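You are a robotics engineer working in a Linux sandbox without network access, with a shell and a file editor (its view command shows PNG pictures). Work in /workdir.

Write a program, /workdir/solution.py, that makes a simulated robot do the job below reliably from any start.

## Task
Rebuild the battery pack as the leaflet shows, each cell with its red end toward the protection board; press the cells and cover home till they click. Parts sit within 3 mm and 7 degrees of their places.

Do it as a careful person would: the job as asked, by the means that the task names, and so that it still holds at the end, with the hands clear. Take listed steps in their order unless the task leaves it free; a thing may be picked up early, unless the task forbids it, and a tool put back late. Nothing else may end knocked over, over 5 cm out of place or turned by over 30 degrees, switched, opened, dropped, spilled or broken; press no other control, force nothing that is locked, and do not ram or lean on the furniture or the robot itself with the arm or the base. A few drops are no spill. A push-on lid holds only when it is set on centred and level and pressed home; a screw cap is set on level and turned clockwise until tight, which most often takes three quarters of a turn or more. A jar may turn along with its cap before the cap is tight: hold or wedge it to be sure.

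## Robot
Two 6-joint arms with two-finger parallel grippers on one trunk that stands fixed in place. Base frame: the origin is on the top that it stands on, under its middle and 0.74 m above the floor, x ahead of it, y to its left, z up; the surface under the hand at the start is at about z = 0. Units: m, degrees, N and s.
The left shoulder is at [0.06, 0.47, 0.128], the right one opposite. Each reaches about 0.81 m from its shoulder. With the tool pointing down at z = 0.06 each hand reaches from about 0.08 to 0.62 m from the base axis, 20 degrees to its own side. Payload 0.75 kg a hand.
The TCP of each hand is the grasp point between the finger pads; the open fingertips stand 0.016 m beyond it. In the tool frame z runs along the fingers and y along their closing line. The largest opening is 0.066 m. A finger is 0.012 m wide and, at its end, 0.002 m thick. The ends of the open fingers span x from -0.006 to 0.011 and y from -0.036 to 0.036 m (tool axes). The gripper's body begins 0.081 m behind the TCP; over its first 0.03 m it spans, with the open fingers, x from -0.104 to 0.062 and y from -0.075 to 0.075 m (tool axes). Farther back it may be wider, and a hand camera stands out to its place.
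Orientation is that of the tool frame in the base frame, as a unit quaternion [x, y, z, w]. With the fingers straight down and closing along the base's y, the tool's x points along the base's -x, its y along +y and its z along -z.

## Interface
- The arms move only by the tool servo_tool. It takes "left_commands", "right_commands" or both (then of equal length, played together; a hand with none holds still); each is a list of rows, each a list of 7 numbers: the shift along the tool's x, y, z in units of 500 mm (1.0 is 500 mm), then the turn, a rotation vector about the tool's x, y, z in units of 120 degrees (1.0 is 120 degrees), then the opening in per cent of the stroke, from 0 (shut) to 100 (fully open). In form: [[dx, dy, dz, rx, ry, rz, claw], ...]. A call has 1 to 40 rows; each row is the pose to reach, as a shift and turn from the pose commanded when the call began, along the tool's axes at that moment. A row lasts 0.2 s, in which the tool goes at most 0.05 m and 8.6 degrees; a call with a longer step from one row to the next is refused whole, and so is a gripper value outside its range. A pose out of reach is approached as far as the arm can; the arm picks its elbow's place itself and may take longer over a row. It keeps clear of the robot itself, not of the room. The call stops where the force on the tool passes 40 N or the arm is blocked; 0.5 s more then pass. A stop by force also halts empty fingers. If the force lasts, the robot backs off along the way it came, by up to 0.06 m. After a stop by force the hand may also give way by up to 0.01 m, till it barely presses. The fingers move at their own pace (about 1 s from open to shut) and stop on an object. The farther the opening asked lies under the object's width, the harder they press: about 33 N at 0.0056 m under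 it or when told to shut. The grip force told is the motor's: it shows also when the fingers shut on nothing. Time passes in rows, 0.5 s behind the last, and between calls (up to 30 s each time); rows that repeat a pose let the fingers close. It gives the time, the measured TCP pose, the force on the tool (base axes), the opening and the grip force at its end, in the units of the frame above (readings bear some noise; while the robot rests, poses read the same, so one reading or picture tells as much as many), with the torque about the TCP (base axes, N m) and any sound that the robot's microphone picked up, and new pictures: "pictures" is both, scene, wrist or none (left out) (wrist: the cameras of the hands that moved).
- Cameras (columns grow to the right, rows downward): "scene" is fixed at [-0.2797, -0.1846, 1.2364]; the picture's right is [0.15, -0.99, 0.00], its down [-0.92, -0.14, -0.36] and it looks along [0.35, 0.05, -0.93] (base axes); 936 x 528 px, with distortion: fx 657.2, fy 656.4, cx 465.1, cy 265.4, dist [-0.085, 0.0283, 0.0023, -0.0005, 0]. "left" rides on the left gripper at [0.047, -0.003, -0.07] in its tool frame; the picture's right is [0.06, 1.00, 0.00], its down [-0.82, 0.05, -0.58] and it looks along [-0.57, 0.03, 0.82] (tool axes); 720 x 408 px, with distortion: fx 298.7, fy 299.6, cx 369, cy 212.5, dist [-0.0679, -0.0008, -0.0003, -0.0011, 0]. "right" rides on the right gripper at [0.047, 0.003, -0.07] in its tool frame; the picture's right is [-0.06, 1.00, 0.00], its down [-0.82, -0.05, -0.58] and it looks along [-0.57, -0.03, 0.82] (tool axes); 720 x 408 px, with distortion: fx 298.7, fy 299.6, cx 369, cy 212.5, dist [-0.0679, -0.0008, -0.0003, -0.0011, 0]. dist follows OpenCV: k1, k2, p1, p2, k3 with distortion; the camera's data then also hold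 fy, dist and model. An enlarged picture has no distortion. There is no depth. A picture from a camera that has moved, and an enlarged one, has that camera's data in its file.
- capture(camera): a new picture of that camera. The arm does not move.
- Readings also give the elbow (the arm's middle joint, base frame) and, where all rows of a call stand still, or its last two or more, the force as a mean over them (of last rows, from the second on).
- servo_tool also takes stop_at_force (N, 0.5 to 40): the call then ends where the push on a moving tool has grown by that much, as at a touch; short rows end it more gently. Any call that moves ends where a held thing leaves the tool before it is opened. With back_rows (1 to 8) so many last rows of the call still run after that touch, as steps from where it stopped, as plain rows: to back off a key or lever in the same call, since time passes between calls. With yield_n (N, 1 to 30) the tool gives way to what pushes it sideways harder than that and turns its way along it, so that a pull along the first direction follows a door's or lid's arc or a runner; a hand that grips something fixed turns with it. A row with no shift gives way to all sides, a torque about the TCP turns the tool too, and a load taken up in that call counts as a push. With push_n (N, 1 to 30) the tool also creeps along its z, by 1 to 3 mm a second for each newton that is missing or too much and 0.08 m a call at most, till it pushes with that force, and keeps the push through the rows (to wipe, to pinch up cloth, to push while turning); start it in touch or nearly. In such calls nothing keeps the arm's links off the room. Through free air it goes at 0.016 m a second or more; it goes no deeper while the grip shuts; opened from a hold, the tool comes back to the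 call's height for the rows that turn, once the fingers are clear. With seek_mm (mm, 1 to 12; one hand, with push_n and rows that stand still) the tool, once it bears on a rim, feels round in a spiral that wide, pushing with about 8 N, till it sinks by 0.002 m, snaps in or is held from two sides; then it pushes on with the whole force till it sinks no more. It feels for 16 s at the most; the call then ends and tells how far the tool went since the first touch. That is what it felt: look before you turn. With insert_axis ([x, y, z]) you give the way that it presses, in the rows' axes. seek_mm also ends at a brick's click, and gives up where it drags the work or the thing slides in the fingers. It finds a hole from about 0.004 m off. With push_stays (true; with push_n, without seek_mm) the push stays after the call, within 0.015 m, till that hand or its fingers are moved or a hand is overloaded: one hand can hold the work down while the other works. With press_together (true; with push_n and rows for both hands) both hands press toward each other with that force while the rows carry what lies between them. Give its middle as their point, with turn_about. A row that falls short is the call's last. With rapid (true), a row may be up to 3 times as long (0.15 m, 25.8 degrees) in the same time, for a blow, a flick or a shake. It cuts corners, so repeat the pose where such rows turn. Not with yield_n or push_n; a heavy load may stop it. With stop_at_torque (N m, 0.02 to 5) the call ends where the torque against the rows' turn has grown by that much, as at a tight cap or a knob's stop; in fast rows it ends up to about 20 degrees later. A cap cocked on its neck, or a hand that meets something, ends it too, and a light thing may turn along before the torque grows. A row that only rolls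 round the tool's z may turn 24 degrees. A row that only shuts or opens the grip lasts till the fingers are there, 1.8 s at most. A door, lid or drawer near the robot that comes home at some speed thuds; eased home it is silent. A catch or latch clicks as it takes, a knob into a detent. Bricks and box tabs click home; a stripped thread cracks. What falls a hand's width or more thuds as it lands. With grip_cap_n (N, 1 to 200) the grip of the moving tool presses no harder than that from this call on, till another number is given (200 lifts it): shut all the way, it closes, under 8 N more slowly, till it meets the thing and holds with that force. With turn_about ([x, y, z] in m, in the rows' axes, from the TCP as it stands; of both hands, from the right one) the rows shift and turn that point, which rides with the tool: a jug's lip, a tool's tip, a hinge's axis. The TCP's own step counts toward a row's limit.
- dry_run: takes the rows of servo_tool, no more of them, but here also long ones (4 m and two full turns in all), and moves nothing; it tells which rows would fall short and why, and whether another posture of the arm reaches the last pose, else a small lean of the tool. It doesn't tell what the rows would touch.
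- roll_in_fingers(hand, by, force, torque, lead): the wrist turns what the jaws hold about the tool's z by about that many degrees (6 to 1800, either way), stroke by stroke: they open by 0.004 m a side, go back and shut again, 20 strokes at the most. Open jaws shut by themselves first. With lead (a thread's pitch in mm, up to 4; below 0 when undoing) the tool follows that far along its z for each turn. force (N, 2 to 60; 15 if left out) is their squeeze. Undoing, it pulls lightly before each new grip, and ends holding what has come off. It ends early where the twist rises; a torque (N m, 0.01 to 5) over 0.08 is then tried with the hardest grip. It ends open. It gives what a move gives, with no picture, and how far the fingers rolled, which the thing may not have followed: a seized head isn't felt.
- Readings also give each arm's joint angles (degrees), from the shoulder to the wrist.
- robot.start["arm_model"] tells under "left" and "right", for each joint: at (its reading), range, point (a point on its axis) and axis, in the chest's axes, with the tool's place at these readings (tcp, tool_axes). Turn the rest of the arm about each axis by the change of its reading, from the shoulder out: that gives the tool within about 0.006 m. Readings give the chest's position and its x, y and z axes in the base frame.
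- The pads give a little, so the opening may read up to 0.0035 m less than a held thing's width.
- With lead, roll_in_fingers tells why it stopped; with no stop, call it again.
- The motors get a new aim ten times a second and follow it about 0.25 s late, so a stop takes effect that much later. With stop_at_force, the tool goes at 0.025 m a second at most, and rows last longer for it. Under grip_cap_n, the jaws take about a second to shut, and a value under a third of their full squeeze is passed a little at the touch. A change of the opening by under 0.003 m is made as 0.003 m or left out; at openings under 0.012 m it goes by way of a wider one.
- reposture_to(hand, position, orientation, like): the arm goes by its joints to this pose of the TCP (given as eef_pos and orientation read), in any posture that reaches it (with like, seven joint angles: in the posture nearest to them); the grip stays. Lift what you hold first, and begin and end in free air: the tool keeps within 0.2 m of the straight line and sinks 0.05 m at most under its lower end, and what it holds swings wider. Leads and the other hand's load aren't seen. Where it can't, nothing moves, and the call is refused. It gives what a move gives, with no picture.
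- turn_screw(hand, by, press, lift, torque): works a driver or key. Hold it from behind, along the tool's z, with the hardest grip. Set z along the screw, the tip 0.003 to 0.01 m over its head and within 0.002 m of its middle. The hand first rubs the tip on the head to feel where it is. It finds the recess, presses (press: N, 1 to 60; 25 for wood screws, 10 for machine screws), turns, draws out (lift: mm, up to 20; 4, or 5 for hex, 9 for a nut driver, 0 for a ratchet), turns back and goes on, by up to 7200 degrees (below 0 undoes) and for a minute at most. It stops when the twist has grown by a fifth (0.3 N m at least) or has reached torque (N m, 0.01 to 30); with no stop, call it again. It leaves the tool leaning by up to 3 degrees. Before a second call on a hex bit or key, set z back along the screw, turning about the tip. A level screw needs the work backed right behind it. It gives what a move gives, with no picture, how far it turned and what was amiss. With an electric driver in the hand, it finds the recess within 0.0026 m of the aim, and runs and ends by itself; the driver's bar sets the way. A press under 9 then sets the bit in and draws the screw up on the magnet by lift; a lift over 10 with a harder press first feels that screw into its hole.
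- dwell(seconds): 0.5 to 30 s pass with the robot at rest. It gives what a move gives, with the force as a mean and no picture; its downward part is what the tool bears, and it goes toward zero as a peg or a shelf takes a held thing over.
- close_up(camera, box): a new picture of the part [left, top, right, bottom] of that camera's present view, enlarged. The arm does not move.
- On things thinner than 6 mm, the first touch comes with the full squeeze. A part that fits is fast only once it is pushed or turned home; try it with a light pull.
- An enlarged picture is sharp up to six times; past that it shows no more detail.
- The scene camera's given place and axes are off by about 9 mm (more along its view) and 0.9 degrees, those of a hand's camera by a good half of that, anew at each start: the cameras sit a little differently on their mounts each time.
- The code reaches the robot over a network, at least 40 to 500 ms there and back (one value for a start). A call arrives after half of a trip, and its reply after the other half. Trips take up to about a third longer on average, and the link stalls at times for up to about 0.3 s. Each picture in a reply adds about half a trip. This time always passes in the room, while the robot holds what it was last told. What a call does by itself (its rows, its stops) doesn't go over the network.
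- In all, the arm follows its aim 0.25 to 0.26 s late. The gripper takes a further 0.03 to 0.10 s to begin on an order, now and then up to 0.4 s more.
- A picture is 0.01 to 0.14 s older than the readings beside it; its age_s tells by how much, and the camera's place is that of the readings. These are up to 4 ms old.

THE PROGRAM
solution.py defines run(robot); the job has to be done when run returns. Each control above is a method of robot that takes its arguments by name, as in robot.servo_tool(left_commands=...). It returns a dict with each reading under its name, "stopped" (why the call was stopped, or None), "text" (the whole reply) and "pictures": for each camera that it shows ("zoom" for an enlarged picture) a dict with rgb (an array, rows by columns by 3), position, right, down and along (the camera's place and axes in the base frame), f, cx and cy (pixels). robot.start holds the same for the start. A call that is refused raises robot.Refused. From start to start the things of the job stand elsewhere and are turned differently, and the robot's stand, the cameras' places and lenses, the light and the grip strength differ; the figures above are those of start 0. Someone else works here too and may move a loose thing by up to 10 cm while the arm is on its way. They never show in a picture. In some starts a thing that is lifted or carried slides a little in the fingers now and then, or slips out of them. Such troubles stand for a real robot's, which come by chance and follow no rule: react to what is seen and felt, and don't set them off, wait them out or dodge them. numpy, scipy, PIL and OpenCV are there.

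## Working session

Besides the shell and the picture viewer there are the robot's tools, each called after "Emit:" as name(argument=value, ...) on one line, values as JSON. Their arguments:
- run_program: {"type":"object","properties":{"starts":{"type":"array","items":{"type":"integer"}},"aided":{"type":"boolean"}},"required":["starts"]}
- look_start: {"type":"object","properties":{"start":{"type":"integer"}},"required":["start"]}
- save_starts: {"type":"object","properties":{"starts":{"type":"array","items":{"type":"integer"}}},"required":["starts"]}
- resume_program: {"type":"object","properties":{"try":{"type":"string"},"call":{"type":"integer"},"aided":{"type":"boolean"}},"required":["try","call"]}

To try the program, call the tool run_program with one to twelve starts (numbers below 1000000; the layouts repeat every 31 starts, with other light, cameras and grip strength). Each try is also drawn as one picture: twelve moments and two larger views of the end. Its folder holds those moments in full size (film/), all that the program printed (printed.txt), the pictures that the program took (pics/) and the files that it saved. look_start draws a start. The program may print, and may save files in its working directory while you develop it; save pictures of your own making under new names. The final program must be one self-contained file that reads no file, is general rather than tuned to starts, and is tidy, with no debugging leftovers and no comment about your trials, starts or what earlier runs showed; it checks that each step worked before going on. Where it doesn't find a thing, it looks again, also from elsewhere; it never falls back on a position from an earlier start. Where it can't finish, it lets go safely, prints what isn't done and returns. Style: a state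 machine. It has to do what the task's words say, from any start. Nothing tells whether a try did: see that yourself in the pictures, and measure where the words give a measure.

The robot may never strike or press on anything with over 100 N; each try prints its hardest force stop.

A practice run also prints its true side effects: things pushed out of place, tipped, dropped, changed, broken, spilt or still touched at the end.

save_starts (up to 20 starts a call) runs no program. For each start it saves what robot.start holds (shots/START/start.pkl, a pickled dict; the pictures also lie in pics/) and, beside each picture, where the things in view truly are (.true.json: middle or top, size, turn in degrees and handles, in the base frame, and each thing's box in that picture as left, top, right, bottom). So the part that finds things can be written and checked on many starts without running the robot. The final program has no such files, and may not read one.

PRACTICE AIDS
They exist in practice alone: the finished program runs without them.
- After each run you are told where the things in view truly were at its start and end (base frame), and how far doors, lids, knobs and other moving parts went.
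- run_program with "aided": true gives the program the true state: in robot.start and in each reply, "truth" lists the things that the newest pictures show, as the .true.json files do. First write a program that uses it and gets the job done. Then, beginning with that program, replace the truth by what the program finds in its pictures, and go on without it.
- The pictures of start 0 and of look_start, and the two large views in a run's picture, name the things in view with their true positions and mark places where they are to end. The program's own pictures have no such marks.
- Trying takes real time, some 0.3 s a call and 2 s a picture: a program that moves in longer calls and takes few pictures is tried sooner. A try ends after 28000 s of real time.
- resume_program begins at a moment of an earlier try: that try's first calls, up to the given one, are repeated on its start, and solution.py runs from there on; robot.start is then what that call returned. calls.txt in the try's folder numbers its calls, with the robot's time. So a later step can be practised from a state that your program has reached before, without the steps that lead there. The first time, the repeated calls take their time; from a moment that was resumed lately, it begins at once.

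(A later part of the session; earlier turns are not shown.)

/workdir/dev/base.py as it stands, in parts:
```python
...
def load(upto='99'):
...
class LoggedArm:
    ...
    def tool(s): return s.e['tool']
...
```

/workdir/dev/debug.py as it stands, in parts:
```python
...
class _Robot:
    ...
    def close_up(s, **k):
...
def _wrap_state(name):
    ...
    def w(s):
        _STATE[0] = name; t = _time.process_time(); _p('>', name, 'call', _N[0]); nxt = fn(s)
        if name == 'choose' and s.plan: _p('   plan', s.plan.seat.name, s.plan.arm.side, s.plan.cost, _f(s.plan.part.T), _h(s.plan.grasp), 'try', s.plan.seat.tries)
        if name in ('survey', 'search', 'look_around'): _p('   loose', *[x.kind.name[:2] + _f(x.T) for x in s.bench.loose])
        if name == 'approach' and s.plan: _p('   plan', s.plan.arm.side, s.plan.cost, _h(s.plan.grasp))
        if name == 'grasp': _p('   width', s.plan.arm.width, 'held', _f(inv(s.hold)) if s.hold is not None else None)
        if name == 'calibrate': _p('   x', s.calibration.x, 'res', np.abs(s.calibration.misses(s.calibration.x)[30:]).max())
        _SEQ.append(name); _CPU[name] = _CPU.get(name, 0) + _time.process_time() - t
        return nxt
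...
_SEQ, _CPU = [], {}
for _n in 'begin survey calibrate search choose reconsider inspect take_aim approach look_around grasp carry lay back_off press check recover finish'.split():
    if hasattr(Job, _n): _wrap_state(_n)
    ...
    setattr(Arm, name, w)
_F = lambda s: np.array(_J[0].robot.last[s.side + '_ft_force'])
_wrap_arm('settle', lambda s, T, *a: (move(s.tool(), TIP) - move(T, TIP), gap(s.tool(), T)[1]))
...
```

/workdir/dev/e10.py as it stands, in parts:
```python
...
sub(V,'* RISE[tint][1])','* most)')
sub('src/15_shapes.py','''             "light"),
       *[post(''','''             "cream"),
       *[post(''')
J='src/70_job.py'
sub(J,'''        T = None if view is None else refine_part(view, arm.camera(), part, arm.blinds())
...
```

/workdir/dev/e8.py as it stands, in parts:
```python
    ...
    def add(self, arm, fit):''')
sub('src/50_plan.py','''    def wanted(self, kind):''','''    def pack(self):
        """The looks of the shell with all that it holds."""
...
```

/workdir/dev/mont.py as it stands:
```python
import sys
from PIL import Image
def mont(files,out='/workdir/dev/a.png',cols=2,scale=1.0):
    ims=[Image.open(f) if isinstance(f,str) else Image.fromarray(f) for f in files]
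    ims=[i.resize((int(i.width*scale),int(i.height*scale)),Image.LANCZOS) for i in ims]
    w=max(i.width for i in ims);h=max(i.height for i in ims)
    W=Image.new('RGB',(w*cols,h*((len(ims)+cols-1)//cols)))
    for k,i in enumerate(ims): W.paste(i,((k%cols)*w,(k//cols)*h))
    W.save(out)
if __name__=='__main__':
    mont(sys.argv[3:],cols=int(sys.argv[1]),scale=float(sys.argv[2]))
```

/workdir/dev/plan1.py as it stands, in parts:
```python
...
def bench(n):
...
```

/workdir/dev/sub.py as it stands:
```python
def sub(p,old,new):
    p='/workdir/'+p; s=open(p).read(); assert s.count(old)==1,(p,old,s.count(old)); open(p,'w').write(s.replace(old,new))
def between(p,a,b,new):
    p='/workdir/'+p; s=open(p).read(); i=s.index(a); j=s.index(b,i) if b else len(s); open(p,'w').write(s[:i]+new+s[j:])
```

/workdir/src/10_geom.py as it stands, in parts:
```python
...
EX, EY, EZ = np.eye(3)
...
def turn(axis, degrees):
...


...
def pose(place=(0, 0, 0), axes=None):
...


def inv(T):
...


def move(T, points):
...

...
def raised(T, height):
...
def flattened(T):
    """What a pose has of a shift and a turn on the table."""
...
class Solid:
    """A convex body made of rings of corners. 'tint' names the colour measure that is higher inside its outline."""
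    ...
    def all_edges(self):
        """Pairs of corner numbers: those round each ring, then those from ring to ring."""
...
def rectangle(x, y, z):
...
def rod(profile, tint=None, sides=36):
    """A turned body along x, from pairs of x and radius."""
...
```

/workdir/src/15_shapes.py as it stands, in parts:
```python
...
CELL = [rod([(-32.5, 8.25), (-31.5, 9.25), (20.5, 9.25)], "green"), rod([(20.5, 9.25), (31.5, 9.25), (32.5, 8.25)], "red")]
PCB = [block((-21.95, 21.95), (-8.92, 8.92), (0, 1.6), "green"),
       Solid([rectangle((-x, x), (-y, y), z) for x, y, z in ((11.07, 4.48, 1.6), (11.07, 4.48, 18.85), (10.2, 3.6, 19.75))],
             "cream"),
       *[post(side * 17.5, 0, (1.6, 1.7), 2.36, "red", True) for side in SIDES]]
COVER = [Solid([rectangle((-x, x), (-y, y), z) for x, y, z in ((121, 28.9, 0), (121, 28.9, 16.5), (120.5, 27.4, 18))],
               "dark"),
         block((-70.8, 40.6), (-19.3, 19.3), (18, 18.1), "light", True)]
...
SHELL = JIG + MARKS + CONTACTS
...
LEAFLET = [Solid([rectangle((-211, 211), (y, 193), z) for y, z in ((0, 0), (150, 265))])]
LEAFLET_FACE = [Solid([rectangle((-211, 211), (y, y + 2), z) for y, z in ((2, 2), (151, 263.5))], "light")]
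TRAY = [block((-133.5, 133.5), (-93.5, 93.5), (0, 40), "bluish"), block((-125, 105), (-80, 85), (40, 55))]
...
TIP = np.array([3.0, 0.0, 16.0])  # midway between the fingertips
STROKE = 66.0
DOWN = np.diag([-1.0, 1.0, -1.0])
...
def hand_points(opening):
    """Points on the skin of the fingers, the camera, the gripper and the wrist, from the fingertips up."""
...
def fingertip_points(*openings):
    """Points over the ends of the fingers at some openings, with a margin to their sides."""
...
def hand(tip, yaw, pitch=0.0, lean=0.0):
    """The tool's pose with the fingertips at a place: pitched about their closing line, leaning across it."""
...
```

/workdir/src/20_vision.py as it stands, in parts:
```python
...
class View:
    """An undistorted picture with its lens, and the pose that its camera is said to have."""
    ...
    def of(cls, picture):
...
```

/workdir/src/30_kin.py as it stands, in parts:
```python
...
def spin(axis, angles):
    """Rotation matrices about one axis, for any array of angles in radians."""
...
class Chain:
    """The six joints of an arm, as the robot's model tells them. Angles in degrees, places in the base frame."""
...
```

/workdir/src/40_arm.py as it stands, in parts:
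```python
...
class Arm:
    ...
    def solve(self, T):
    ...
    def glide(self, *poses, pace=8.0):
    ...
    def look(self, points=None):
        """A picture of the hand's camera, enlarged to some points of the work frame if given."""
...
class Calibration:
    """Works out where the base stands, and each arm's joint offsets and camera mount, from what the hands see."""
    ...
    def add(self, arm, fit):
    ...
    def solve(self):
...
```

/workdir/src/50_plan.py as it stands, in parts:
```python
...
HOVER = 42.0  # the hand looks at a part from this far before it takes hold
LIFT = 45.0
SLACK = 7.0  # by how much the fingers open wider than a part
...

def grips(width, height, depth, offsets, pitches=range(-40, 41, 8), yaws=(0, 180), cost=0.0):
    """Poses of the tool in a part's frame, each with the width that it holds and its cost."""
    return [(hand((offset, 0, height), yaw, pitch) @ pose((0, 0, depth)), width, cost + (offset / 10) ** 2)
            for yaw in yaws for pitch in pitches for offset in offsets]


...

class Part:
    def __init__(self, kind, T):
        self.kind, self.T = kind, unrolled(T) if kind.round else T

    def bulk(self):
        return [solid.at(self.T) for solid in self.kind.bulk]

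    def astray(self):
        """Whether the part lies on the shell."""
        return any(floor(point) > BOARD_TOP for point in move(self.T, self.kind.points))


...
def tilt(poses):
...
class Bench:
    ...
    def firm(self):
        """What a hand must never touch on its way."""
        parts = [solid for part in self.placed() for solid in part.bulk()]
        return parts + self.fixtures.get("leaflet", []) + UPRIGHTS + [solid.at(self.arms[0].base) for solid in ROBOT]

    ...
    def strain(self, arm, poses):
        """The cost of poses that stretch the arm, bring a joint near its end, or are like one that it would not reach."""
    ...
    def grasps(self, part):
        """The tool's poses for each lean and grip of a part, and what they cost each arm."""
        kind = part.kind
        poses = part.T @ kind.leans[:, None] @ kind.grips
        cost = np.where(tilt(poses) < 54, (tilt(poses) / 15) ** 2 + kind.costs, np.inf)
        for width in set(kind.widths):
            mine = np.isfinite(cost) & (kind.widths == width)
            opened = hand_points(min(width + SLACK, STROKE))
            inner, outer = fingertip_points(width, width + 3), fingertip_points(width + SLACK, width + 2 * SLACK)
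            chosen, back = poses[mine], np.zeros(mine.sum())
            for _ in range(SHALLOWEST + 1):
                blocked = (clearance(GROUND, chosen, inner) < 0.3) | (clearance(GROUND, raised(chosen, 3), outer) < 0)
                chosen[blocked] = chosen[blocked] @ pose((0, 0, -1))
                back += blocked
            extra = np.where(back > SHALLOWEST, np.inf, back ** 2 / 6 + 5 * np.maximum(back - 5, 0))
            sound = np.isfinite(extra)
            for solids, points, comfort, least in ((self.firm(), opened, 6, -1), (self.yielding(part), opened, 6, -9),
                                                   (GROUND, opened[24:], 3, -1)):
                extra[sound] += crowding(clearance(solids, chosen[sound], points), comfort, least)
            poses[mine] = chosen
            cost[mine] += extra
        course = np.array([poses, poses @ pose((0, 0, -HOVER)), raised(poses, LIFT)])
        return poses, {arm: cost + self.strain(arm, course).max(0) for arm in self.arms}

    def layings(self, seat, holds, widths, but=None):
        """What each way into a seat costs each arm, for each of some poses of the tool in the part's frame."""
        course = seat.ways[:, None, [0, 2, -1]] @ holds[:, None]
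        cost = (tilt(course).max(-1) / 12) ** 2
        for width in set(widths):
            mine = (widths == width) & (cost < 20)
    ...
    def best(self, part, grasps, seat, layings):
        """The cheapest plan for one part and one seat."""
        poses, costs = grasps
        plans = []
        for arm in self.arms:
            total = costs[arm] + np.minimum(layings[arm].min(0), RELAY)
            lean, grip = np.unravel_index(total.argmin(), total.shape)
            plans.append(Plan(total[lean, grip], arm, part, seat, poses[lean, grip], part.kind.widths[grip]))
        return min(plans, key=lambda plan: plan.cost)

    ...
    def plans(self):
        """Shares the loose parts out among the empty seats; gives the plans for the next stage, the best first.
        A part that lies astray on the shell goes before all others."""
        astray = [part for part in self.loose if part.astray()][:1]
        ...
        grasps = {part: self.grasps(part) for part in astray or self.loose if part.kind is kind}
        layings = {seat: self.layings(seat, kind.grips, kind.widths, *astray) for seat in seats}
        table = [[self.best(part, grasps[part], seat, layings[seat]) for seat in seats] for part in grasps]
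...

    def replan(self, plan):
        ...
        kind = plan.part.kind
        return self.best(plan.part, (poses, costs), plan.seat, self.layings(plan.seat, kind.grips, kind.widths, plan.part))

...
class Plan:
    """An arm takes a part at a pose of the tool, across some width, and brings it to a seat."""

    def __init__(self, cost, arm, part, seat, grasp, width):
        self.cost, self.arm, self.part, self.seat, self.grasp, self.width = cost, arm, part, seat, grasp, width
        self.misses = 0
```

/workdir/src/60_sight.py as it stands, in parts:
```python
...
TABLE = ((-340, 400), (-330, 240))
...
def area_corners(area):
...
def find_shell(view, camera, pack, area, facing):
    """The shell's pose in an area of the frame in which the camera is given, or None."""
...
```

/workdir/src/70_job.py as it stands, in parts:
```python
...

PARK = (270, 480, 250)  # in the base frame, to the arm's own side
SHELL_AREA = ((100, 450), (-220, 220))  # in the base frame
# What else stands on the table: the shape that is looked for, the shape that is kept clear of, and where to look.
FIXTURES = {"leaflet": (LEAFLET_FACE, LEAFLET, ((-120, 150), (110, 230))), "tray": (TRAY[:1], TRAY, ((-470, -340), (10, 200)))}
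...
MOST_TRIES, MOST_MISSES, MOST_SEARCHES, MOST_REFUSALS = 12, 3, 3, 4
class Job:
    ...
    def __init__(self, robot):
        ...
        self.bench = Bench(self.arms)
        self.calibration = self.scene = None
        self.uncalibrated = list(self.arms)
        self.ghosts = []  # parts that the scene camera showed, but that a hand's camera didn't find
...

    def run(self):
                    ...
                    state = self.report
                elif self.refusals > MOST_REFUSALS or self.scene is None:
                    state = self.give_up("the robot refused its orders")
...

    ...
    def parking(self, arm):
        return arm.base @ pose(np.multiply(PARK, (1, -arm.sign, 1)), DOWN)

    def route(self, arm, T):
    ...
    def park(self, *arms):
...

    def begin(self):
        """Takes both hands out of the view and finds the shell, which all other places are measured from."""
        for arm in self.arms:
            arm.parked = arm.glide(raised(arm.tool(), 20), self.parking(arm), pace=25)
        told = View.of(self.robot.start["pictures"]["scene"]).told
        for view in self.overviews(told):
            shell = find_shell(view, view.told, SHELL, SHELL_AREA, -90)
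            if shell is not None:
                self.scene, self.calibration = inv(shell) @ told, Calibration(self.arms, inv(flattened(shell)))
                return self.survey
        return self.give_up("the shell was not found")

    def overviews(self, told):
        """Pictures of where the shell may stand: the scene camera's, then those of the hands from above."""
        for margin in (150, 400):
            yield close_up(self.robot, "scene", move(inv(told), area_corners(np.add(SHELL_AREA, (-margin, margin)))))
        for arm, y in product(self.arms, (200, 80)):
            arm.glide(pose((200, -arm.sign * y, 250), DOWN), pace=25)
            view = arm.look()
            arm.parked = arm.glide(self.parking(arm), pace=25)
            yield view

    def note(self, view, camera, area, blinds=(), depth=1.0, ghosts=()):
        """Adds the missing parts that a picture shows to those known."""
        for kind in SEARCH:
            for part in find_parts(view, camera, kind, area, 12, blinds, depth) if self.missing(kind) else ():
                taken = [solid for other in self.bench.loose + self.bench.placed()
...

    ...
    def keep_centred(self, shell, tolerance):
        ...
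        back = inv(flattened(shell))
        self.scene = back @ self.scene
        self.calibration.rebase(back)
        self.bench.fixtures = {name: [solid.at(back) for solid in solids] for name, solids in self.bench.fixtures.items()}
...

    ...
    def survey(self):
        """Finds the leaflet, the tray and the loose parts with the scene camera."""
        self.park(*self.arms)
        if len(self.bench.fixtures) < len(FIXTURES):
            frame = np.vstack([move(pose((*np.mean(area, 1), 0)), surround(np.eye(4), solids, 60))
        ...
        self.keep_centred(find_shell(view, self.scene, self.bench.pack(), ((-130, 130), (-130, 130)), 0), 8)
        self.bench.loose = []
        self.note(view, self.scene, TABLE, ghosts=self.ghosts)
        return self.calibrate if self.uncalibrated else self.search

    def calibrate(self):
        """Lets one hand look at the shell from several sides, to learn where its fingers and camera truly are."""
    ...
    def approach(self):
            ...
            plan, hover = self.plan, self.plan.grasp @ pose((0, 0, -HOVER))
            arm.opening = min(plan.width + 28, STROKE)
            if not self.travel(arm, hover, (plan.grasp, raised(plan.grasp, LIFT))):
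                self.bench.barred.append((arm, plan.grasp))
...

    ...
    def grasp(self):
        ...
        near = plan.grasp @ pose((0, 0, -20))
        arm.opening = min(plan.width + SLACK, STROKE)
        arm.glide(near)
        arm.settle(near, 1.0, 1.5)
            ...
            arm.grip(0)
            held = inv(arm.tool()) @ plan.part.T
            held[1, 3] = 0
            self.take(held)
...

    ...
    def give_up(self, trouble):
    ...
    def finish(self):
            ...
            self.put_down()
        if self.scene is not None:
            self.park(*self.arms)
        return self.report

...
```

```bash
cd /workdir/dev; cat laystat.py; python laystat.py 16 cover; python laystat.py 17 cover; python laystat.py 18 cover; python laystat.py 18 board
```

```text
import glob,re,sys
for f in sorted(glob.glob('/workdir/runs/%03d_start*/log.txt'%int(sys.argv[1]))):
    S=re.split(r'\n> ',open(f).read()); seat=None
    for k,s in enumerate(S):
        if s.startswith('choose'):
            m=re.search(r'plan (.*?) (left|right)',s); seat=m and (m.group(1).replace(' of the ','').replace(' row',''),m.group(2)[0])
        if s.startswith('lay') and sys.argv[2] in seat[0]:
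            g=re.findall(r'glide \w+ (\(.*?\)) (\[.*?\]) (\[.*?\])',s); st=re.findall(r'settle \w+ (\[.*?\])',s); gr=re.findall(r'grip.*(\(.*\))',s)
            nx=S[k+1]; b=re.findall(r'bear.*?\] (\d+) \(\S+ \S+ (\S+)\|',nx)
            if len(g)>2: print(f.split('start')[1][:2].strip('/').rjust(2),seat[0][-10:].ljust(10),seat[1],'at',g[-3][0].ljust(22),st[-1].ljust(17),'end',g[-2][0].ljust(22),g[-2][1].ljust(17),g[-2][2].ljust(20),(gr or [''])[0].ljust(22),' '.join(x[1] for x in b),'SNAP0' if 'snap' in s else '','' if 'snap' in nx or 'board' in seat[0] else 'NOSNAP',S[k+2][:2])
 1 cover      l at (-2.0 1.5 35.6|t8)     [ 0.1  0.5 -0.5]  end (-2.7 1.0 26.1|t8)     [-0.2  0.3  4.9]  [-2.1  3.8  8.3]     (-2.4 1.3 26.1|t8)     43.5 40.2 39.9 39.1   ch
10 cover      r at (0.1 1.3 33.8|t0)      [ 0.  -0.7 -0. ]  end (-0.6 0.9 25.9|t0)     [0.  0.4 4.6]     [-1.7 -0.7 10.8]     (-0.6 1.7 22.6|t1)     43.4 39.8 39.5 38.4   ch
17 cover      l at (1.6 0.4 32.6|t1)      [0.4 0.  0.5]     end (1.9 -0.1 24.5|t1)     [ 0.6 -0.4  4.3]  [ 0.4  2.6 11.6]     (1.8 -0.7 20.8|t1)     43.9 39.5 38.3   ch
22 cover      r at (1.5 1.2 34.5|t1)      [ 0.5 -0.1 -0.6]  end (0.8 0.0 26.3|t1)      [-0.2 -0.4  4.3]  [ 0.4  0.9 12.3]     (-0.3 0.8 26.5|t1)     45.7 39.5 39.1 38.2   ch
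25 cover      r at (-2.0 0.8 35.2|t1)     [-0.2  0.2 -1.2]  end (-0.9 0.1 25.0|t0)     [0.  0.2 4.4]     [-0.2 -1.1 10. ]     (-0.9 0.7 21.7|t0)     40.6 39.5 39.3 38.3   ch
27 cover      r at (0.9 -0.2 34.1|t0)     [ 0.2 -0.3 -0.9]  end (-0.5 0.3 26.3|t1)     [-0.5  0.1  5. ]  [-0.6 -3.1  7.2]     (-1.0 0.5 26.2|t1)     43.3 39.1 37.9   ch
 3 cover      r at (0.4 -0.2 33.2|t1)     [ 0.8 -0.4  0.4]  end (-0.2 0.5 25.0|t0)     [0.2 0.3 4.3]     [-1.9 -0.8 11.6]     (-1.0 0.5 20.1|t0)     43.2 39.7 38.4   ch
30 cover      r at (-0.4 -1.1 33.4|t0)    [ 0.3 -0.1 -0.5]  end (-0.3 2.0 31.4|t1)     [-1.5  1.8 10.5]  [ 0.4 -2.4 16.3]                              NOSNAP la
30 cover      r at (1.1 1.1 34.5|t1)      [-0.7 -0.4 -0.1]  end (0.5 -0.1 26.8|t1)     [-0.6 -0.3  6. ]  [0.  0.9 8.8]        (1.3 0.0 25.7|t1)      42.9 39.6 38.6   ch
 4 cover      r at (0.5 -0.4 35.0|t8)     [-0.5 -0.1 -0.4]  end (-2.8 1.8 30.8|t9)     [-2.8  1.1 10.7]  [ 1.1  0.4 13.4]                              NOSNAP la
 4 cover      r at (0.9 0.8 32.9|t9)      [ 0.1  0.3 -0.4]  end (-3.1 1.9 30.8|t10)    [-3.   1.2 10.7]  [ 1.3 -0.2 13.4]                              NOSNAP la
 4 cover      r at (-1.6 0.8 34.9|t10)    [-0.6 -0.2  0.3]  end (-0.5 0.5 24.8|t10)    [-0.3 -0.1  4.8]  [-3.8 -1.9  6.6]     (0.6 1.8 19.9|t10)     43.1 39.5 39.2 38.1   ch
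 7 cover      r at (1.9 0.6 39.6|t1)      [ 0.  -0.2 -1.2]  end (0.5 0.6 32.1|t0)      [-0.2  0.   4.7]  [ 0.7 -2.   8.5]     (-0.0 1.0 32.1|t1)     44.6 39.8 39.4 38.8   ch
37 cover      r at (1.6 1.2 34.3|t0)      [ 0.2  0.4 -0.1]  end (0.6 0.1 25.5|t0)      [-0.8 -0.4  4.2]  [ 0.  -0.9 10.1]     (2.1 -1.2 20.4|t1)        ch
70 cover      r at (-0.1 0.2 31.3|t0)     [-0.5 -0.3  2. ]  end (-0.4 -0.3 25.2|t0)    [0.2 0.  4.6]     [ 0.3  0.6 11.8]     (0.6 -0.7 20.5|t0)        ch
73 cover      r at (-0.5 0.5 38.9|t0)     [-0.5 -0.2 -0.3]  end (-0.8 0.9 33.4|t0)     [-0.6  0.7  0.1]  [1.6 1.2 1.6]                                 NOSNAP ca
73 cover      r at (-0.3 0.6 34.4|t3)     [0.1 0.4 1.1]     end (-0.5 0.5 25.6|t3)     [-0.1  0.3  4.4]  [ 0.8 -1.5 11.2]     (0.0 0.2 25.8|t2)         ch
74 cover      r at (1.6 1.1 32.2|t0)      [-0.  -0.2 -1. ]  end (0.7 0.1 26.8|t0)      [-0.2  0.1  6.2]  [ 0.8 -0.3  9.6]     (-0.8 0.9 23.7|t0)        ch
76 cover      r at (0.5 0.8 34.7|t0)      [0.  0.6 0.2]     end (0.3 -0.1 26.3|t0)     [-0.4 -0.2  4.1]  [2.  0.9 9.1]        (0.7 0.0 23.9|t0)         ch
77 cover      l at (0.4 1.1 34.4|t0)      [-0.2 -0.6  0.5]  end (1.3 -0.2 26.7|t1)     [0.3 0.  4.2]     [ 0.6  0.3 10. ]     (1.2 -0.1 26.8|t1)        ch
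78 cover      r at (-1.2 -0.2 36.5|t1)    [ 0.2 -0.4 -0.6]  end (-0.5 0.2 27.7|t1)     [-0.5 -0.2  4.6]  [ 0.3 -0.6  5.8]     (-0.7 0.3 25.6|t1)        ch
80 cover      l at (-0.3 1.9 34.0|t0)     [ 0.3  0.  -0.6]  end (0.5 0.6 26.7|t0)      [0.8 0.2 4.1]     [ 1.4 -0.7  7.9]     (-0.4 0.1 23.5|t0)        ch
81 cover      l at (-3.0 -0.1 34.6|t0)    [ 0.  -0.2  0.3]  end (-0.6 0.1 26.1|t0)     [1.  0.1 4.1]     [ 0.4 -1.3  9.1]     (-0.3 0.1 26.3|t0)        ch
82 cover      r at (0.3 -0.4 35.1|t0)     [ 0.3 -0.   0.6]  end (-0.1 0.1 25.0|t0)     [-0.5  0.2  4.5]  [-0.3  1.2  6.8]     (0.6 0.2 20.6|t0)         ch
83 cover      l at (-1.2 0.4 39.7|t1)     [-0.4  1.2 -0.8]  end (0.4 1.7 37.2|t0)      [0.1 1.4 3.1]     [ 1.1 -0.6  3.7]                              NOSNAP ca
83 cover      l at (0.2 0.4 41.8|t0)      [ 0.2  0.7 -0.5]  end (0.6 1.2 34.4|t0)      [0.3 0.9 0.2]     [ 1.2 -2.1  4.8]                              NOSNAP ca
83 cover      l at (1.2 0.2 40.9|t1)      [ 0.2  0.8 -1. ]  end (-0.8 -1.3 34.5|t0)    [-1.2 -1.6  0.5]  [-1.7  2.5  0.5]                              NOSNAP re
83 cover      l at (1.8 1.8 35.8|t1)      [ 0.   0.4 -0. ]  end (1.5 0.1 26.5|t1)      [ 0.7 -0.   4.4]  [ 2.1 -1.8  8. ]     (2.1 0.3 26.5|t1)         ch
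70 tion board r at (104.4 1.5 33.5|t3)    [ 0.4 -0.3  0. ]  end (104.4 2.1 26.5|t3)    [0.4 0.3 4.1]     [-1.4 -0.4 12.7]     (104.3 1.9 23.6|t3)       ch
73 tion board r at (105.0 0.8 34.2|t3)    [ 0.5  0.3 -0.4]  end (103.5 0.9 27.6|t3)    [-0.5  0.1  4.3]  [-1.1 -2.6 12.5]     (103.5 0.8 27.6|t3)       ch
74 tion board r at (102.6 -0.1 35.9|t1)   [-1.5  0.2  1.3]  end (104.6 -0.6 25.9|t1)   [ 0.7 -0.3  3.1]  [-1.9 -1.6  6.2]     (105.3 -0.5 22.7|t1)      ch
76 tion board r at (104.5 -0.9 31.8|t3)   [ 0.2 -0.4 -0.2]  end (103.2 0.2 27.2|t2)    [-0.6  0.2  4.4]  [-2.  -1.2 11.5]     (102.2 0.3 24.1|t3)       ch
77 tion board r at (103.7 -0.3 38.2|t27)  [-0.7 -0.4 -1.1]  end (103.3 0.7 28.2|t27)   [-0.6  0.4  3.3]  [0.7 1.  5.7]        (103.9 1.1 27.9|t27)      ch
78 tion board r at (102.0 1.5 38.5|t3)    [-0.5  0.2  0.3]  end (104.8 2.1 34.3|t3)    [0.6 0.1 0.5]     [-0.7 -1.1  0.3]                               ca
78 tion board r at (104.7 1.4 33.2|t4)    [ 0.4 -0.6 -0.1]  end (103.7 1.9 27.1|t4)    [-0.6 -0.1  4.8]  [-1.7 -1.8 13.1]     (105.2 2.5 22.5|t4)       ch
80 tion board r at (104.3 -2.0 33.1|t4)   [-1.5 -1.9 -1.4]  end (103.4 -3.1 24.3|t5)   [-0.7 -0.6  4.4]  [0.3 1.3 6.3]        (103.9 -3.2 22.8|t5)      ch
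81 tion board r at (101.8 -1.0 36.8|t0)   [-0.   0.4  1.1]  end (102.2 1.1 27.4|t1)    [0.2 0.7 2.5]     [-1.3  0.1  6.3]     (102.2 1.2 27.6|t1)       ch
82 tion board r at (104.2 0.7 34.1|t1)    [-0.2 -0.1 -0.2]  end (104.3 0.9 27.8|t2)    [-0.   0.1  4.4]  [-1.6 -0.6 10.4]     (104.8 0.8 24.3|t2)       ch
83 tion board r at (102.6 1.4 39.8|t3)    [ 0.  -0.5 -0.2]  end (104.0 0.7 40.4|t3)    [ 0.2 -0.6  3.4]  [-3.4 -7.5 -0.7]                               ca
83 tion board r at (103.9 2.1 37.7|t4)    [0.1 0.5 0.2]     end (103.5 1.4 30.8|t4)    [-0.5  0.2  5.3]  [0.1 0.3 9. ]        (103.4 1.6 27.9|t4)       ch
```

```bash
cd /workdir/dev; cat > t41.py <<'E'
from base import *
def bones(self,q):
    points=np.vstack([self.points,self.tool[:3,3]])
    for k in reversed(range(6)):
        points[k:]=(points[k:]-self.points[k])@spin(self.axes[k],np.radians(q-self.zero)[k]).T+self.points[k]
    return np.linspace(points[:-1],points[1:],8).reshape(-1,3)
grid=np.array(list(product(range(0,451,30),range(-360,361,30),[0])),float)
def shade(chain,T,eye):
    b=bones(chain,chain.solve(T))-eye; rays=grid-eye; rays/=np.linalg.norm(rays,axis=1,keepdims=True)
    return (np.linalg.norm(np.cross(rays[:,None],b),axis=-1).min(1)<55).mean()
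C=[(x,y,z) for z in (250,) for y in (480,540,620) for x in (270,340,410,480)]
print(C)
for n in sorted(int(d) for d in os.listdir('../shots')):
    s=pickle.load(open(f'../shots/{n}/start.pkl','rb')); eye=np.array(s['pictures']['scene']['position'])*1000
    for side,sg in (('right',1),('left',-1)):
        ch=Chain(s['arm_model'][side],s); r=[shade(ch,pose((x,-sg*y,z),DOWN),eye) for x,y,z in C]
        if r[0]>0.04: print(n,side[0],eye.round(),(np.array(r)*100).round().astype(int),'start %.0f'%(100*shade(ch,ch.tool,eye)))
E
python t41.py
```

```text
[(270, 480, 250), (340, 480, 250), (410, 480, 250), (480, 480, 250), (270, 540, 250), (340, 540, 250), (410, 540, 250), (480, 540, 250), (270, 620, 250), (340, 620, 250), (410, 620, 250), (480, 620, 250)]
3 r [-210. -496.  776.] [6 4 2 0 9 4 1 0 8 2 0 0] start 4
16 l [-429.  636. 1378.] [6 5 4 2 6 4 2 1 6 2 0 0] start 23
23 l [-237.  638. 1007.] [14 11  8  6 16 11  7  4 14  8  4  0] start 20
26 r [-165. -542.  568.] [32 12  7  5 35 12  6  4 20  8  3  1] start 16
32 l [-222.  521.  604.] [14  6  3  2 17  6  2  1 10  4  1  0] start 9
70 r [-268. -573.  630.] [18  9  6  4 19  8  5  3 13  6  4  2] start 8
74 l [-497.  676.  720.] [11  8  6  5 12  8  6  4 10  6  5  4] start 11
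1005 r [-364. -565.  306.] [5 4 4 4 5 4 4 4 5 4 4 4] start 5
50012 r [-316. -564.  708.] [12  6  4  3 15  6  3  2 10  4  2  0] start 6
50026 l [-574. 1416. 1410.] [32 24 20 17 32 24 19 16 28 22 18 15] start 22
700036 r [-188. -524.  756.] [13  8  4  2 14  8  2  0 13  4  0  0] start 7
700041 l [-317.  663.  773.] [23 14  9  7 24 14  8  6 19 10  6  4] start 10
700044 r [-224. -541.  602.] [18  8  5  3 20  8  4  2 13  5  2  0] start 9
700045 l [-334.  651.  617.] [19 12  9  7 19 12  8  6 15 10  7  5] start 9
```

```bash
cd /workdir/dev; cat > e12.py <<'E'
from sub import *
J='src/70_job.py'; P='src/50_plan.py'
sub(J,"PARK = (270, 480, 250)  # in the base frame, to the arm's own side\n","")
sub(J,"        self.calibration = self.scene = None\n","""        self.told_scene = View.of(robot.start["pictures"]["scene"]).told
        self.calibration = None
        self.scene = None  # the scene camera's pose, if that camera shows the shell
""")
sub(J,"elif self.refusals > MOST_REFUSALS or self.scene is None:","elif self.refusals > MOST_REFUSALS or self.calibration is None:")
sub(J,"""        return arm.base @ pose(np.multiply(PARK, (1, -arm.sign, 1)), DOWN)
""",'''        """Where a hand waits: to its own side, and farther ahead where the scene camera has to look past its elbow."""
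        ahead = 410 if -arm.sign * self.told_scene[1, 3] > 450 else 270
        return arm.base @ pose((ahead, -arm.sign * 480, 250), DOWN)
''')
between(J,"    def begin(self):","    def note(self",'''    def begin(self):
        """Takes both hands out of the view and finds the shell, which all other places are measured from."""
        for arm in self.arms:
            arm.parked = arm.glide(self.parking(arm), pace=25)
        for margin in (150, 400):
            frame = move(inv(self.told_scene), area_corners(np.add(SHELL_AREA, (-margin, margin))))
            shell = find_shell(close_up(self.robot, "scene", frame), self.told_scene, SHELL, SHELL_AREA, -90)
            if shell is not None:
                self.scene = inv(shell) @ self.told_scene
                self.calibration = Calibration(self.arms, inv(flattened(shell)))
                return self.survey
        return self.scout

    def scout(self):
        """The scene camera doesn't show the shell: the hands look for it, and will do all the looking from then on."""
        for y, arm in product((200, 80), self.arms):
            arm.glide(pose((200, -arm.sign * y, 250), DOWN), pace=25)
            view = arm.look()
            arm.parked = arm.glide(self.parking(arm), pace=25)
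            shell = find_shell(view, view.told, SHELL, SHELL_AREA, -90)
            if shell is not None:
                self.calibration = Calibration(self.arms, inv(flattened(shell)))
                return self.calibrate
        return self.give_up("the shell was not found")

''')
sub(J,"        self.scene = back @ self.scene\n","        self.scene = None if self.scene is None else back @ self.scene\n")
sub(J,"""        self.park(*self.arms)
        if len(self.bench.fixtures) < len(FIXTURES):""","""        self.bench.loose = []
        if self.scene is None:
            return self.calibrate if self.uncalibrated else self.search
        self.park(*self.arms)
        if len(self.bench.fixtures) < len(FIXTURES):""")
sub(J,"""        self.bench.loose = []
        self.note(view, self.scene, TABLE, ghosts=self.ghosts)""","""        self.note(view, self.scene, TABLE, ghosts=self.ghosts)""")
sub(J,"""        if self.scene is not None:
            self.park(*self.arms)
        return self.report""","""        if self.calibration is not None:
            self.park(*self.arms)
        return self.report""")
sub('src/15_shapes.py',"LEAFLET_FACE =","LEAFLET_ZONE = [Solid([rectangle((-320, 320), (y, 350), z) for y, z in ((135, 0), (285, 265))])]  # till it is found\nLEAFLET_FACE =")
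sub(P,'self.fixtures.get("leaflet", [])','self.fixtures.get("leaflet", LEAFLET_ZONE)')

# twisted grips
between(P,"def grips(","class Part:",'''def grips(width, height, depth, offsets, pitches, yaws=(0, 180), twists=(0,), cost=0.0):
    """Ways to take hold of a part. Fingers that come with a twist turn it on the table as they shut."""
    return [(hand((offset, 0, height), yaw + twist, pitch) @ pose((0, 0, depth)),
             hand((offset, 0, height), yaw, pitch) @ pose((0, 0, depth)), width, twist, cost + (offset / 10) ** 2 + abs(twist))
            for yaw, twist, pitch, offset in product(yaws, twists, pitches, offsets)]


class Kind:
    """A sort of part: its looks, its bulk, the height of its origin as it lies, and the ways to take hold of it.
    For each there is the tool's pose in the part's frame before the fingers shut ('grips') and after ('holds')."""

    def __init__(self, name, solids, bulk, rest, options, leans=(0,)):
        self.name, self.solids, self.bulk, self.rest = name, solids, bulk, rest
        self.grips, self.holds, self.widths, self.twists, self.costs = map(np.array, zip(*options))
        self.openings = np.minimum(self.widths + SLACK + 0.6 * np.abs(self.twists), STROKE)
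        self.leans = np.array([pose(axes=turn(EX, lean)) for lean in leans])
        self.round = len(leans) > 1
        self.points = np.vstack([np.linspace(a, b, int(np.linalg.norm(b - a) / 12) + 2)
                                 for solid in bulk for a, b in solid.corners[solid.all_edges()]])


GENTLE, ANY = range(-40, 41, 8), range(-56, 57, 4)
STEEP = [pitch for pitch in ANY if abs(pitch) >= 32]
CELLS = Kind("cell", CELL, [rod([(-32.5, 9.4), (32.5, 9.4)], sides=8)], 9.1,
             grips(18, 0, 7, (0, -8, 8, -16, 16, -24, 24), GENTLE)
             + grips(18, 0, 7, (0, -20, 20), STEEP, twists=(0, -20, 20, -40, 40), cost=6), np.arange(-54, 55, 6))
PCBS = Kind("protection board", PCB, PCB[:2], 0.0,
            grips(9, 9, 0, (0,), ANY) + grips(22, 9, 0, (0,), ANY, (-90, 90), cost=2)
            + grips(9, 11, 0, (0,), ANY, twists=(-15, 15, -30, 30, -45, 45)))
COVERS = Kind("cover", COVER, COVER[:1], 0.0, grips(58, 6, 0, (0, -12, 12, -24, 24, -40, 40), GENTLE))


''')
sub(P,"""        cost = np.where(tilt(poses) < 54, (tilt(poses) / 15) ** 2 + kind.costs, np.inf)
        for width in set(kind.widths):
            mine = np.isfinite(cost) & (kind.widths == width)
            opened = hand_points(min(width + SLACK, STROKE))
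            inner, outer = fingertip_points(width, width + 3), fingertip_points(width + SLACK, width + 2 * SLACK)
""","""        course = np.array([poses, poses @ pose((0, 0, -HOVER)), raised(poses, LIFT)])
        reached = np.isfinite([self.strain(arm, course).max(0) for arm in self.arms]).any(0)
        cost = np.where(reached & (tilt(poses) < 58), (tilt(poses) / 15) ** 2 + kind.costs, np.inf)
        for width, opening in set(zip(kind.widths, kind.openings)):
            mine = np.isfinite(cost) & (kind.widths == width) & (kind.openings == opening)
            opened = hand_points(opening)
            inner, outer = fingertip_points(width, width + 3), fingertip_points(opening, opening + SLACK)
""")
sub(P,"plans.append(Plan(total[lean, grip], arm, part, seat, poses[lean, grip], part.kind.widths[grip]))","plans.append(Plan(total[lean, grip], arm, part, seat, poses[lean, grip], grip))")
sub(P,"layings = {seat: self.layings(seat, kind.grips, kind.widths, *astray) for seat in seats}","layings = {seat: self.layings(seat, kind.holds, kind.widths, *astray) for seat in seats}")
sub(P,"self.layings(plan.seat, kind.grips, kind.widths, plan.part))","self.layings(plan.seat, kind.holds, kind.widths, plan.part))")
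sub(P,'''    """An arm takes a part at a pose of the tool, across some width, and brings it to a seat."""

    def __init__(self, cost, arm, part, seat, grasp, width):
        self.cost, self.arm, self.part, self.seat, self.grasp, self.width = cost, arm, part, seat, grasp, width
''','''    """An arm takes a part at a pose of the tool, with one of its kind's grips, and brings it to a seat."""

    def __init__(self, cost, arm, part, seat, grasp, grip):
        self.cost, self.arm, self.part, self.seat, self.grasp = cost, arm, part, seat, grasp
        self.width, self.twist, self.opening = part.kind.widths[grip], part.kind.twists[grip], part.kind.openings[grip]
''')
sub(J,"""            arm.opening = min(plan.width + 28, STROKE)
""","""            arm.opening = min(plan.opening + 21, STROKE)
""")
sub(J,"""        arm.opening = min(plan.width + SLACK, STROKE)
        arm.glide(near)""","""        arm.opening = plan.opening
        arm.glide(near)""")
sub(J,"""            held = inv(arm.tool()) @ plan.part.T
""","""            tip = move(arm.tool(), TIP)
            held = inv(arm.tool()) @ pose(tip, turn(EZ, plan.twist)) @ pose(-tip) @ plan.part.T
""")
E
python e12.py && sed -i "s/for _n in 'begin survey/for _n in 'begin scout survey/; s/'try', s.plan.seat.tries)/'try', s.plan.seat.tries, 'twist', s.plan.twist)/; s/_J\[0\].robot.last\[s.side/(_J[0].robot.last or _J[0].robot.start)[s.side/" debug.py && ./build.sh && time python mc1.py 0 1500 45
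```

```text
pr 643 inf 6 >30 3 time 0.08
   247 L30 cost 48 t28 base(60,-333) behind 32 work(283,-123|-171)
   1176 L29 cost inf t56 base(-7,-92) behind 154 work(192,-190|-36)
   525 L29 cost inf t56 base(-11,-84) behind 160 work(184,-194|-136)
   742 L29 cost inf t56 base(-19,-114) behind 161 work(214,-202|-9)
   184 L29 cost inf t56 base(-34,-106) behind 177 work(206,-217|-1)
   835 L29 cost inf t56 base(-50,-88) behind 197 work(188,-233|-114)
   618 L29 cost inf t56 base(-48,-71) behind 198 work(171,-231|-18)
ce 618 inf 7 >30 7 time 1.17
   263 L15 cost 61 t47 base(-12,117) behind 153 work(-67,-195|42)
   893 L25 cost inf t63 base(-13,-93) behind 160 work(43,-246|-61)
   883 L15 cost 50 t50 base(-26,141) behind 161 work(-91,-209|31)
   192 L6 cost inf t63 base(-20,113) behind 162 work(-163,-203|38)
   1317 L15 cost inf t63 base(-17,99) behind 162 work(-49,-200|85)
   676 L25 cost 65 t52 base(-38,-168) behind 166 work(118,-271|-58)
   836 L30 cost inf t63 base(-29,101) behind 173 work(-151,-212|-123)
   25 L25 cost inf t63 base(-39,-102) behind 183 work(52,-272|-69)
   242 L25 cost inf t63 base(-52,-130) behind 189 work(80,-285|-65)
   277 L29 cost inf t63 base(-95,87) behind 241 work(13,-278|168)
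co 213 inf 0 >30 0 time 0.04
real	6m58.099s
user	13m42.952s
sys	0m1.838s
```

Emit:
run_program(starts=[71,91,1005,50026,700045,70])

```text
start 71: the program ran to its end; ended at 689 s after 332 calls; force stops 0; side effects: none; picture: runs/024_start71/film.png
truly, at the start (base frame, m): green protection board middle [0.085, -0.247, 0.01], turned -136.0 degrees; green cell middle [0.151, 0.1, 0.015], turned -90.0 degrees; green cell middle [0.111, 0.007, 0.014], turned 18.0 degrees; green cell middle [0.137, -0.06, 0.016], turned -36.0 degrees; green cell middle [0.137, -0.208, 0.014], turned -179.0 degrees; green cell middle [0.233, 0.118, 0.014], turned 9.0 degrees; green cell middle [0.339, 0.124, 0.014], turned 135.0 degrees; battery cover middle [0.321, -0.07, 0.014], turned -90.0 degrees; battery shell middle [0.233, -0.05, 0.019], turned -90.0 degrees; beige kit board middle [0.233, -0.05, 0.006], turned -90.0 degrees; battery leaflet middle [0.478, -0.05, 0.133], turned -90.0 degrees; grey tray middle [0.338, 0.325, 0.02], turned -90.0 degrees; yellow cloth middle [0.346, 0.346, 0.023], its own corners [[0.367, 0.235, 0.005], [0.377, 0.349, 0.005], [0.267, 0.422, 0.005], [0.401, 0.314, 0.005]], 21% lying open
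truly, at the end (base frame, m): green protection board middle [0.233, -0.154, 0.028], turned -90.0 degrees; green cell middle [0.218, -0.037, 0.026], turned -90.0 degrees; green cell middle [0.248, -0.037, 0.026], turned -90.0 degrees; green cell middle [0.248, 0.032, 0.026], turned -90.0 degrees; battery cover middle [0.233, -0.05, 0.029], turned -90.0 degrees; yellow cloth middle [0.346, 0.346, 0.023], its own corners [[0.367, 0.235, 0.005], [0.377, 0.349, 0.005], [0.267, 0.422, 0.005], [0.401, 0.314, 0.005]], 21% lying open; grey tray middle [0.338, 0.325, 0.02], turned -90.0 degrees
The pack is assembled.
be su ca ca se ch ch ch pr ch pr ch pr ch pr ch pr ch pr ch in ta pr ch fi  33 pics 332 calls

start 91: the program ran to its end; ended at 600 s after 283 calls; force stops 0; side effects: none; picture: runs/024_start91/film.png
truly, at the start (base frame, m): green protection board middle [0.049, -0.082, 0.013], turned -81.0 degrees; green cell middle [0.101, 0.25, 0.015], turned -90.0 degrees; green cell middle [0.101, 0.15, 0.015], turned 90.0 degrees; green cell middle [-0.004, 0.095, 0.009], turned 117.0 degrees; green cell middle [0.101, -0.05, 0.015], turned 90.0 degrees; green cell middle [0.183, 0.28, 0.015], turned 90.0 degrees; green cell middle [0.292, 0.289, 0.014], turned -91.0 degrees; battery cover middle [0.271, 0.08, 0.014], turned -90.0 degrees; battery leaflet middle [0.432, 0.063, 0.133], turned -88.0 degrees; battery shell middle [0.183, 0.1, 0.019], turned -90.0 degrees; beige kit board middle [0.183, 0.1, 0.006], turned -90.0 degrees; yellow cloth middle [0.296, 0.496, 0.023], its own corners [[0.317, 0.385, 0.005], [0.327, 0.499, 0.005], [0.217, 0.572, 0.005], [0.351, 0.464, 0.005]], 21% lying open; grey tray middle [0.288, 0.475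, 0.02], turned -90.0 degrees
truly, at the end (base frame, m): green protection board middle [0.183, -0.004, 0.028], turned 90.0 degrees; green cell middle [0.168, 0.044, 0.026], turned -90.0 degrees; green cell middle [0.168, 0.113, 0.026], turned -91.0 degrees; green cell middle [-0.076, 0.143, 0.009], turned 165.0 degrees; green cell middle [0.198, 0.044, 0.026], turned -90.0 degrees; green cell middle [0.198, 0.182, 0.026], turned -90.0 degrees; green cell middle [0.198, 0.113, 0.026], turned -90.0 degrees; battery cover middle [0.271, 0.08, 0.014], turned -90.0 degrees; yellow cloth middle [0.296, 0.496, 0.023], its own corners [[0.317, 0.385, 0.005], [0.327, 0.499, 0.005], [0.217, 0.572, 0.005], [0.351, 0.464, 0.005]], 21% lying open; grey tray middle [0.288, 0.475, 0.02], turned -90.0 degrees
Stopped because the cell 3 of the near row took too many tries. Not done: cell 3 of the near row, cover.
be su ca ca se ch re su se ch ch ch pr ch pr ch pr ch pr ch re su se ch pr ch lo su se ch re ch re ch re ch re ch re ch re ch re ch re ch re ch re ch re ch fi  33 pics 283 calls

start 1005: the program ran to its end; ended at 718 s after 387 calls; force stops 0; side effects: none; picture: runs/024_start1005/film.png
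truly, at the start (base frame, m): green protection board middle [0.2, -0.231, 0.013], turned 146.0 degrees; green cell middle [0.202, 0.131, 0.015], turned 82.0 degrees; green cell middle [0.201, 0.05, 0.015], turned 90.0 degrees; green cell middle [0.116, 0.033, 0.009], turned -101.0 degrees; green cell middle [0.148, -0.168, 0.013], turned -176.0 degrees; green cell middle [0.279, 0.232, 0.009], turned 174.0 degrees; green cell middle [0.358, 0.18, 0.015], turned -90.0 degrees; battery cover middle [0.371, -0.02, 0.014], turned -90.0 degrees; battery shell middle [0.283, 0.0, 0.019], turned -90.0 degrees; beige kit board middle [0.283, 0.0, 0.006], turned -90.0 degrees; battery leaflet middle [0.529, -0.049, 0.133], turned -93.0 degrees; grey tray middle [0.388, 0.375, 0.02], turned -90.0 degrees; yellow cloth middle [0.396, 0.396, 0.023], its own corners [[0.417, 0.285, 0.005], [0.427, 0.399, 0.005], [0.317, 0.472, 0.005], [0.451, 0.364, 0.005]], 21% lying open
truly, at the end (base frame, m): green protection board middle [0.283, -0.103, 0.028], turned 90.0 degrees; green cell middle [0.298, 0.082, 0.026], turned -90.0 degrees; green cell middle [0.268, -0.056, 0.026], turned -90.0 degrees; green cell middle [0.268, 0.082, 0.026], turned -90.0 degrees; green cell middle [0.298, 0.013, 0.026], turned -90.0 degrees; battery cover middle [0.283, 0.0, 0.029], turned -90.0 degrees; yellow cloth middle [0.396, 0.397, 0.023], its own corners [[0.417, 0.285, 0.005], [0.427, 0.399, 0.005], [0.317, 0.472, 0.005], [0.451, 0.364, 0.005]], 21% lying open; grey tray middle [0.388, 0.375, 0.02], turned -90.0 degrees
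The pack is assembled.
be sc ca ca se ch ch ch pr ch pr ch pr ch pr ch pr ch pr ch in ta ba pr ch fi  44 pics 387 calls

start 50026: the program ran to its end; ended at 621 s after 363 calls; force stops 0; side effects: none; picture: runs/024_start50026/film.png
truly, at the start (base frame, m): green protection board middle [0.235, -0.238, 0.01], turned 68.0 degrees; green cell middle [0.149, 0.09, 0.012], turned 117.0 degrees; green cell middle [0.191, -0.008, 0.014], turned 1.0 degrees; green cell middle [0.201, -0.05, 0.015], turned -90.0 degrees; green cell middle [0.087, -0.044, 0.009], turned 41.0 degrees; green cell middle [0.283, 0.18, 0.015], turned 90.0 degrees; green cell middle [0.381, 0.176, 0.014], turned -167.0 degrees; battery cover middle [0.371, -0.02, 0.014], turned -90.0 degrees; battery shell middle [0.283, 0.0, 0.019], turned -90.0 degrees; battery leaflet middle [0.528, 0.0, 0.133], turned -90.0 degrees; beige kit board middle [0.283, 0.0, 0.006], turned -90.0 degrees; grey tray middle [0.388, 0.375, 0.02], turned -90.0 degrees; yellow cloth middle [0.396, 0.397, 0.023], its own corners [[0.417, 0.285, 0.005], [0.427, 0.399, 0.005], [0.317, 0.472, 0.005], [0.451, 0.364, 0.005]], 21% lying open
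truly, at the end (base frame, m): green protection board middle [0.284, -0.104, 0.028], turned 90.0 degrees; green cell middle [0.298, 0.013, 0.026], turned -90.0 degrees; green cell middle [0.298, 0.082, 0.026], turned -91.0 degrees; battery cover middle [0.283, 0.0, 0.029], turned -90.0 degrees; yellow cloth middle [0.396, 0.397, 0.023], its own corners [[0.417, 0.285, 0.005], [0.427, 0.399, 0.005], [0.317, 0.472, 0.005], [0.451, 0.364, 0.005]], 21% lying open; grey tray middle [0.388, 0.375, 0.02], turned -90.0 degrees
The pack is assembled.
be su ca ca se ch ch ch pr ch pr ch pr ch pr ch pr ch pr ch in ta pr ch fi  43 pics 363 calls

start 700045: the program ran to its end; ended at 1052 s after 452 calls; force stops 0; side effects: none; picture: runs/024_start700045/film.png
truly, at the start (base frame, m): green protection board middle [0.199, -0.337, 0.01], turned 104.0 degrees; green cell middle [0.241, 0.038, 0.014], turned 25.0 degrees; green cell middle [0.225, -0.036, 0.014], turned -54.0 degrees; green cell middle [0.129, -0.151, 0.009], turned -121.0 degrees; green cell middle [0.261, -0.274, 0.017], turned -148.0 degrees; green cell middle [0.311, 0.129, 0.009], turned 180.0 degrees; green cell middle [0.437, 0.069, 0.014], turned -64.0 degrees; battery cover middle [0.421, -0.12, 0.014], turned -90.0 degrees; yellow cloth middle [0.446, 0.297, 0.023], its own corners [[0.467, 0.185, 0.005], [0.477, 0.299, 0.005], [0.367, 0.372, 0.005], [0.501, 0.264, 0.005]], 21% lying open; grey tray middle [0.438, 0.275, 0.02], turned -90.0 degrees; battery shell middle [0.333, -0.1, 0.019], turned -90.0 degrees; beige kit board middle [0.333, -0.1, 0.006], turned -90.0 degrees; battery leaflet middle [0.578, -0.1, 0.133], turned -90.0 degrees
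truly, at the end (base frame, m): green protection board middle [0.333, -0.204, 0.028], turned 90.0 degrees; green cell middle [0.348, -0.155, 0.026], turned -89.0 degrees; green cell middle [0.222, -0.037, 0.014], turned -54.0 degrees; green cell middle [0.348, -0.086, 0.026], turned -90.0 degrees; green cell middle [0.261, -0.274, 0.017], turned -148.0 degrees; green cell middle [0.311, 0.129, 0.009], turned 180.0 degrees; green cell middle [0.348, -0.017, 0.026], turned -90.0 degrees; battery cover middle [0.421, -0.119, 0.014], turned -90.0 degrees; yellow cloth middle [0.446, 0.297, 0.023], its own corners [[0.467, 0.185, 0.005], [0.477, 0.299, 0.005], [0.367, 0.372, 0.005], [0.501, 0.264, 0.005]], 21% lying open; grey tray middle [0.438, 0.275, 0.02], turned -90.0 degrees
Stopped because the cell 2 of the near row took too many tries. Not done: cell 1 of the near row, cell 2 of the near row, cell 3 of the near row, cover.
be su ca ca se ch ch ch ch ch pr ch ch ch ch pr ch ch ch ch ch ch pr ch ch ch ch ch ch ch ch ch ch ch ch ch ch fi  72 pics 452 calls

start 70: the program ran to its end; ended at 576 s after 352 calls; force stops 0; side effects: none; picture: runs/024_start70/film.png
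truly, at the start (base frame, m): green protection board middle [0.213, -0.281, 0.013], turned 31.0 degrees; green cell middle [0.151, 0.1, 0.015], turned -90.0 degrees; green cell middle [0.117, 0.021, 0.014], turned -48.0 degrees; green cell middle [0.149, -0.161, 0.014], turned 21.0 degrees; green cell middle [0.115, -0.223, 0.014], turned 136.0 degrees; green cell middle [0.233, 0.13, 0.015], turned 90.0 degrees; green cell middle [0.316, 0.132, 0.014], turned -147.0 degrees; battery cover middle [0.321, -0.07, 0.014], turned -90.0 degrees; battery shell middle [0.233, -0.05, 0.019], turned -90.0 degrees; beige kit board middle [0.233, -0.05, 0.006], turned -90.0 degrees; battery leaflet middle [0.48, -0.063, 0.133], turned -92.0 degrees; grey tray middle [0.338, 0.325, 0.02], turned -90.0 degrees; yellow cloth middle [0.346, 0.347, 0.023], its own corners [[0.367, 0.235, 0.005], [0.377, 0.349, 0.005], [0.267, 0.422, 0.005], [0.401, 0.314, 0.005]], 21% lying open
truly, at the end (base frame, m): green protection board middle [0.233, -0.153, 0.028], turned 91.0 degrees; green cell middle [0.218, -0.037, 0.026], turned -90.0 degrees; green cell middle [0.248, -0.106, 0.026], turned -90.0 degrees; green cell middle [0.248, 0.032, 0.026], turned -90.0 degrees; green cell middle [0.248, -0.037, 0.026], turned -90.0 degrees; battery cover middle [0.233, -0.05, 0.029], turned -90.0 degrees; yellow cloth middle [0.346, 0.347, 0.023], its own corners [[0.367, 0.235, 0.005], [0.377, 0.349, 0.005], [0.267, 0.422, 0.005], [0.401, 0.314, 0.005]], 21% lying open; grey tray middle [0.338, 0.325, 0.02], turned -90.0 degrees
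The pack is assembled.
be su ca ca se ch ch ch pr ch re su se ch pr ch pr ch pr ch pr ch pr ch in ta ba pr ch fi  37 pics 352 calls
```

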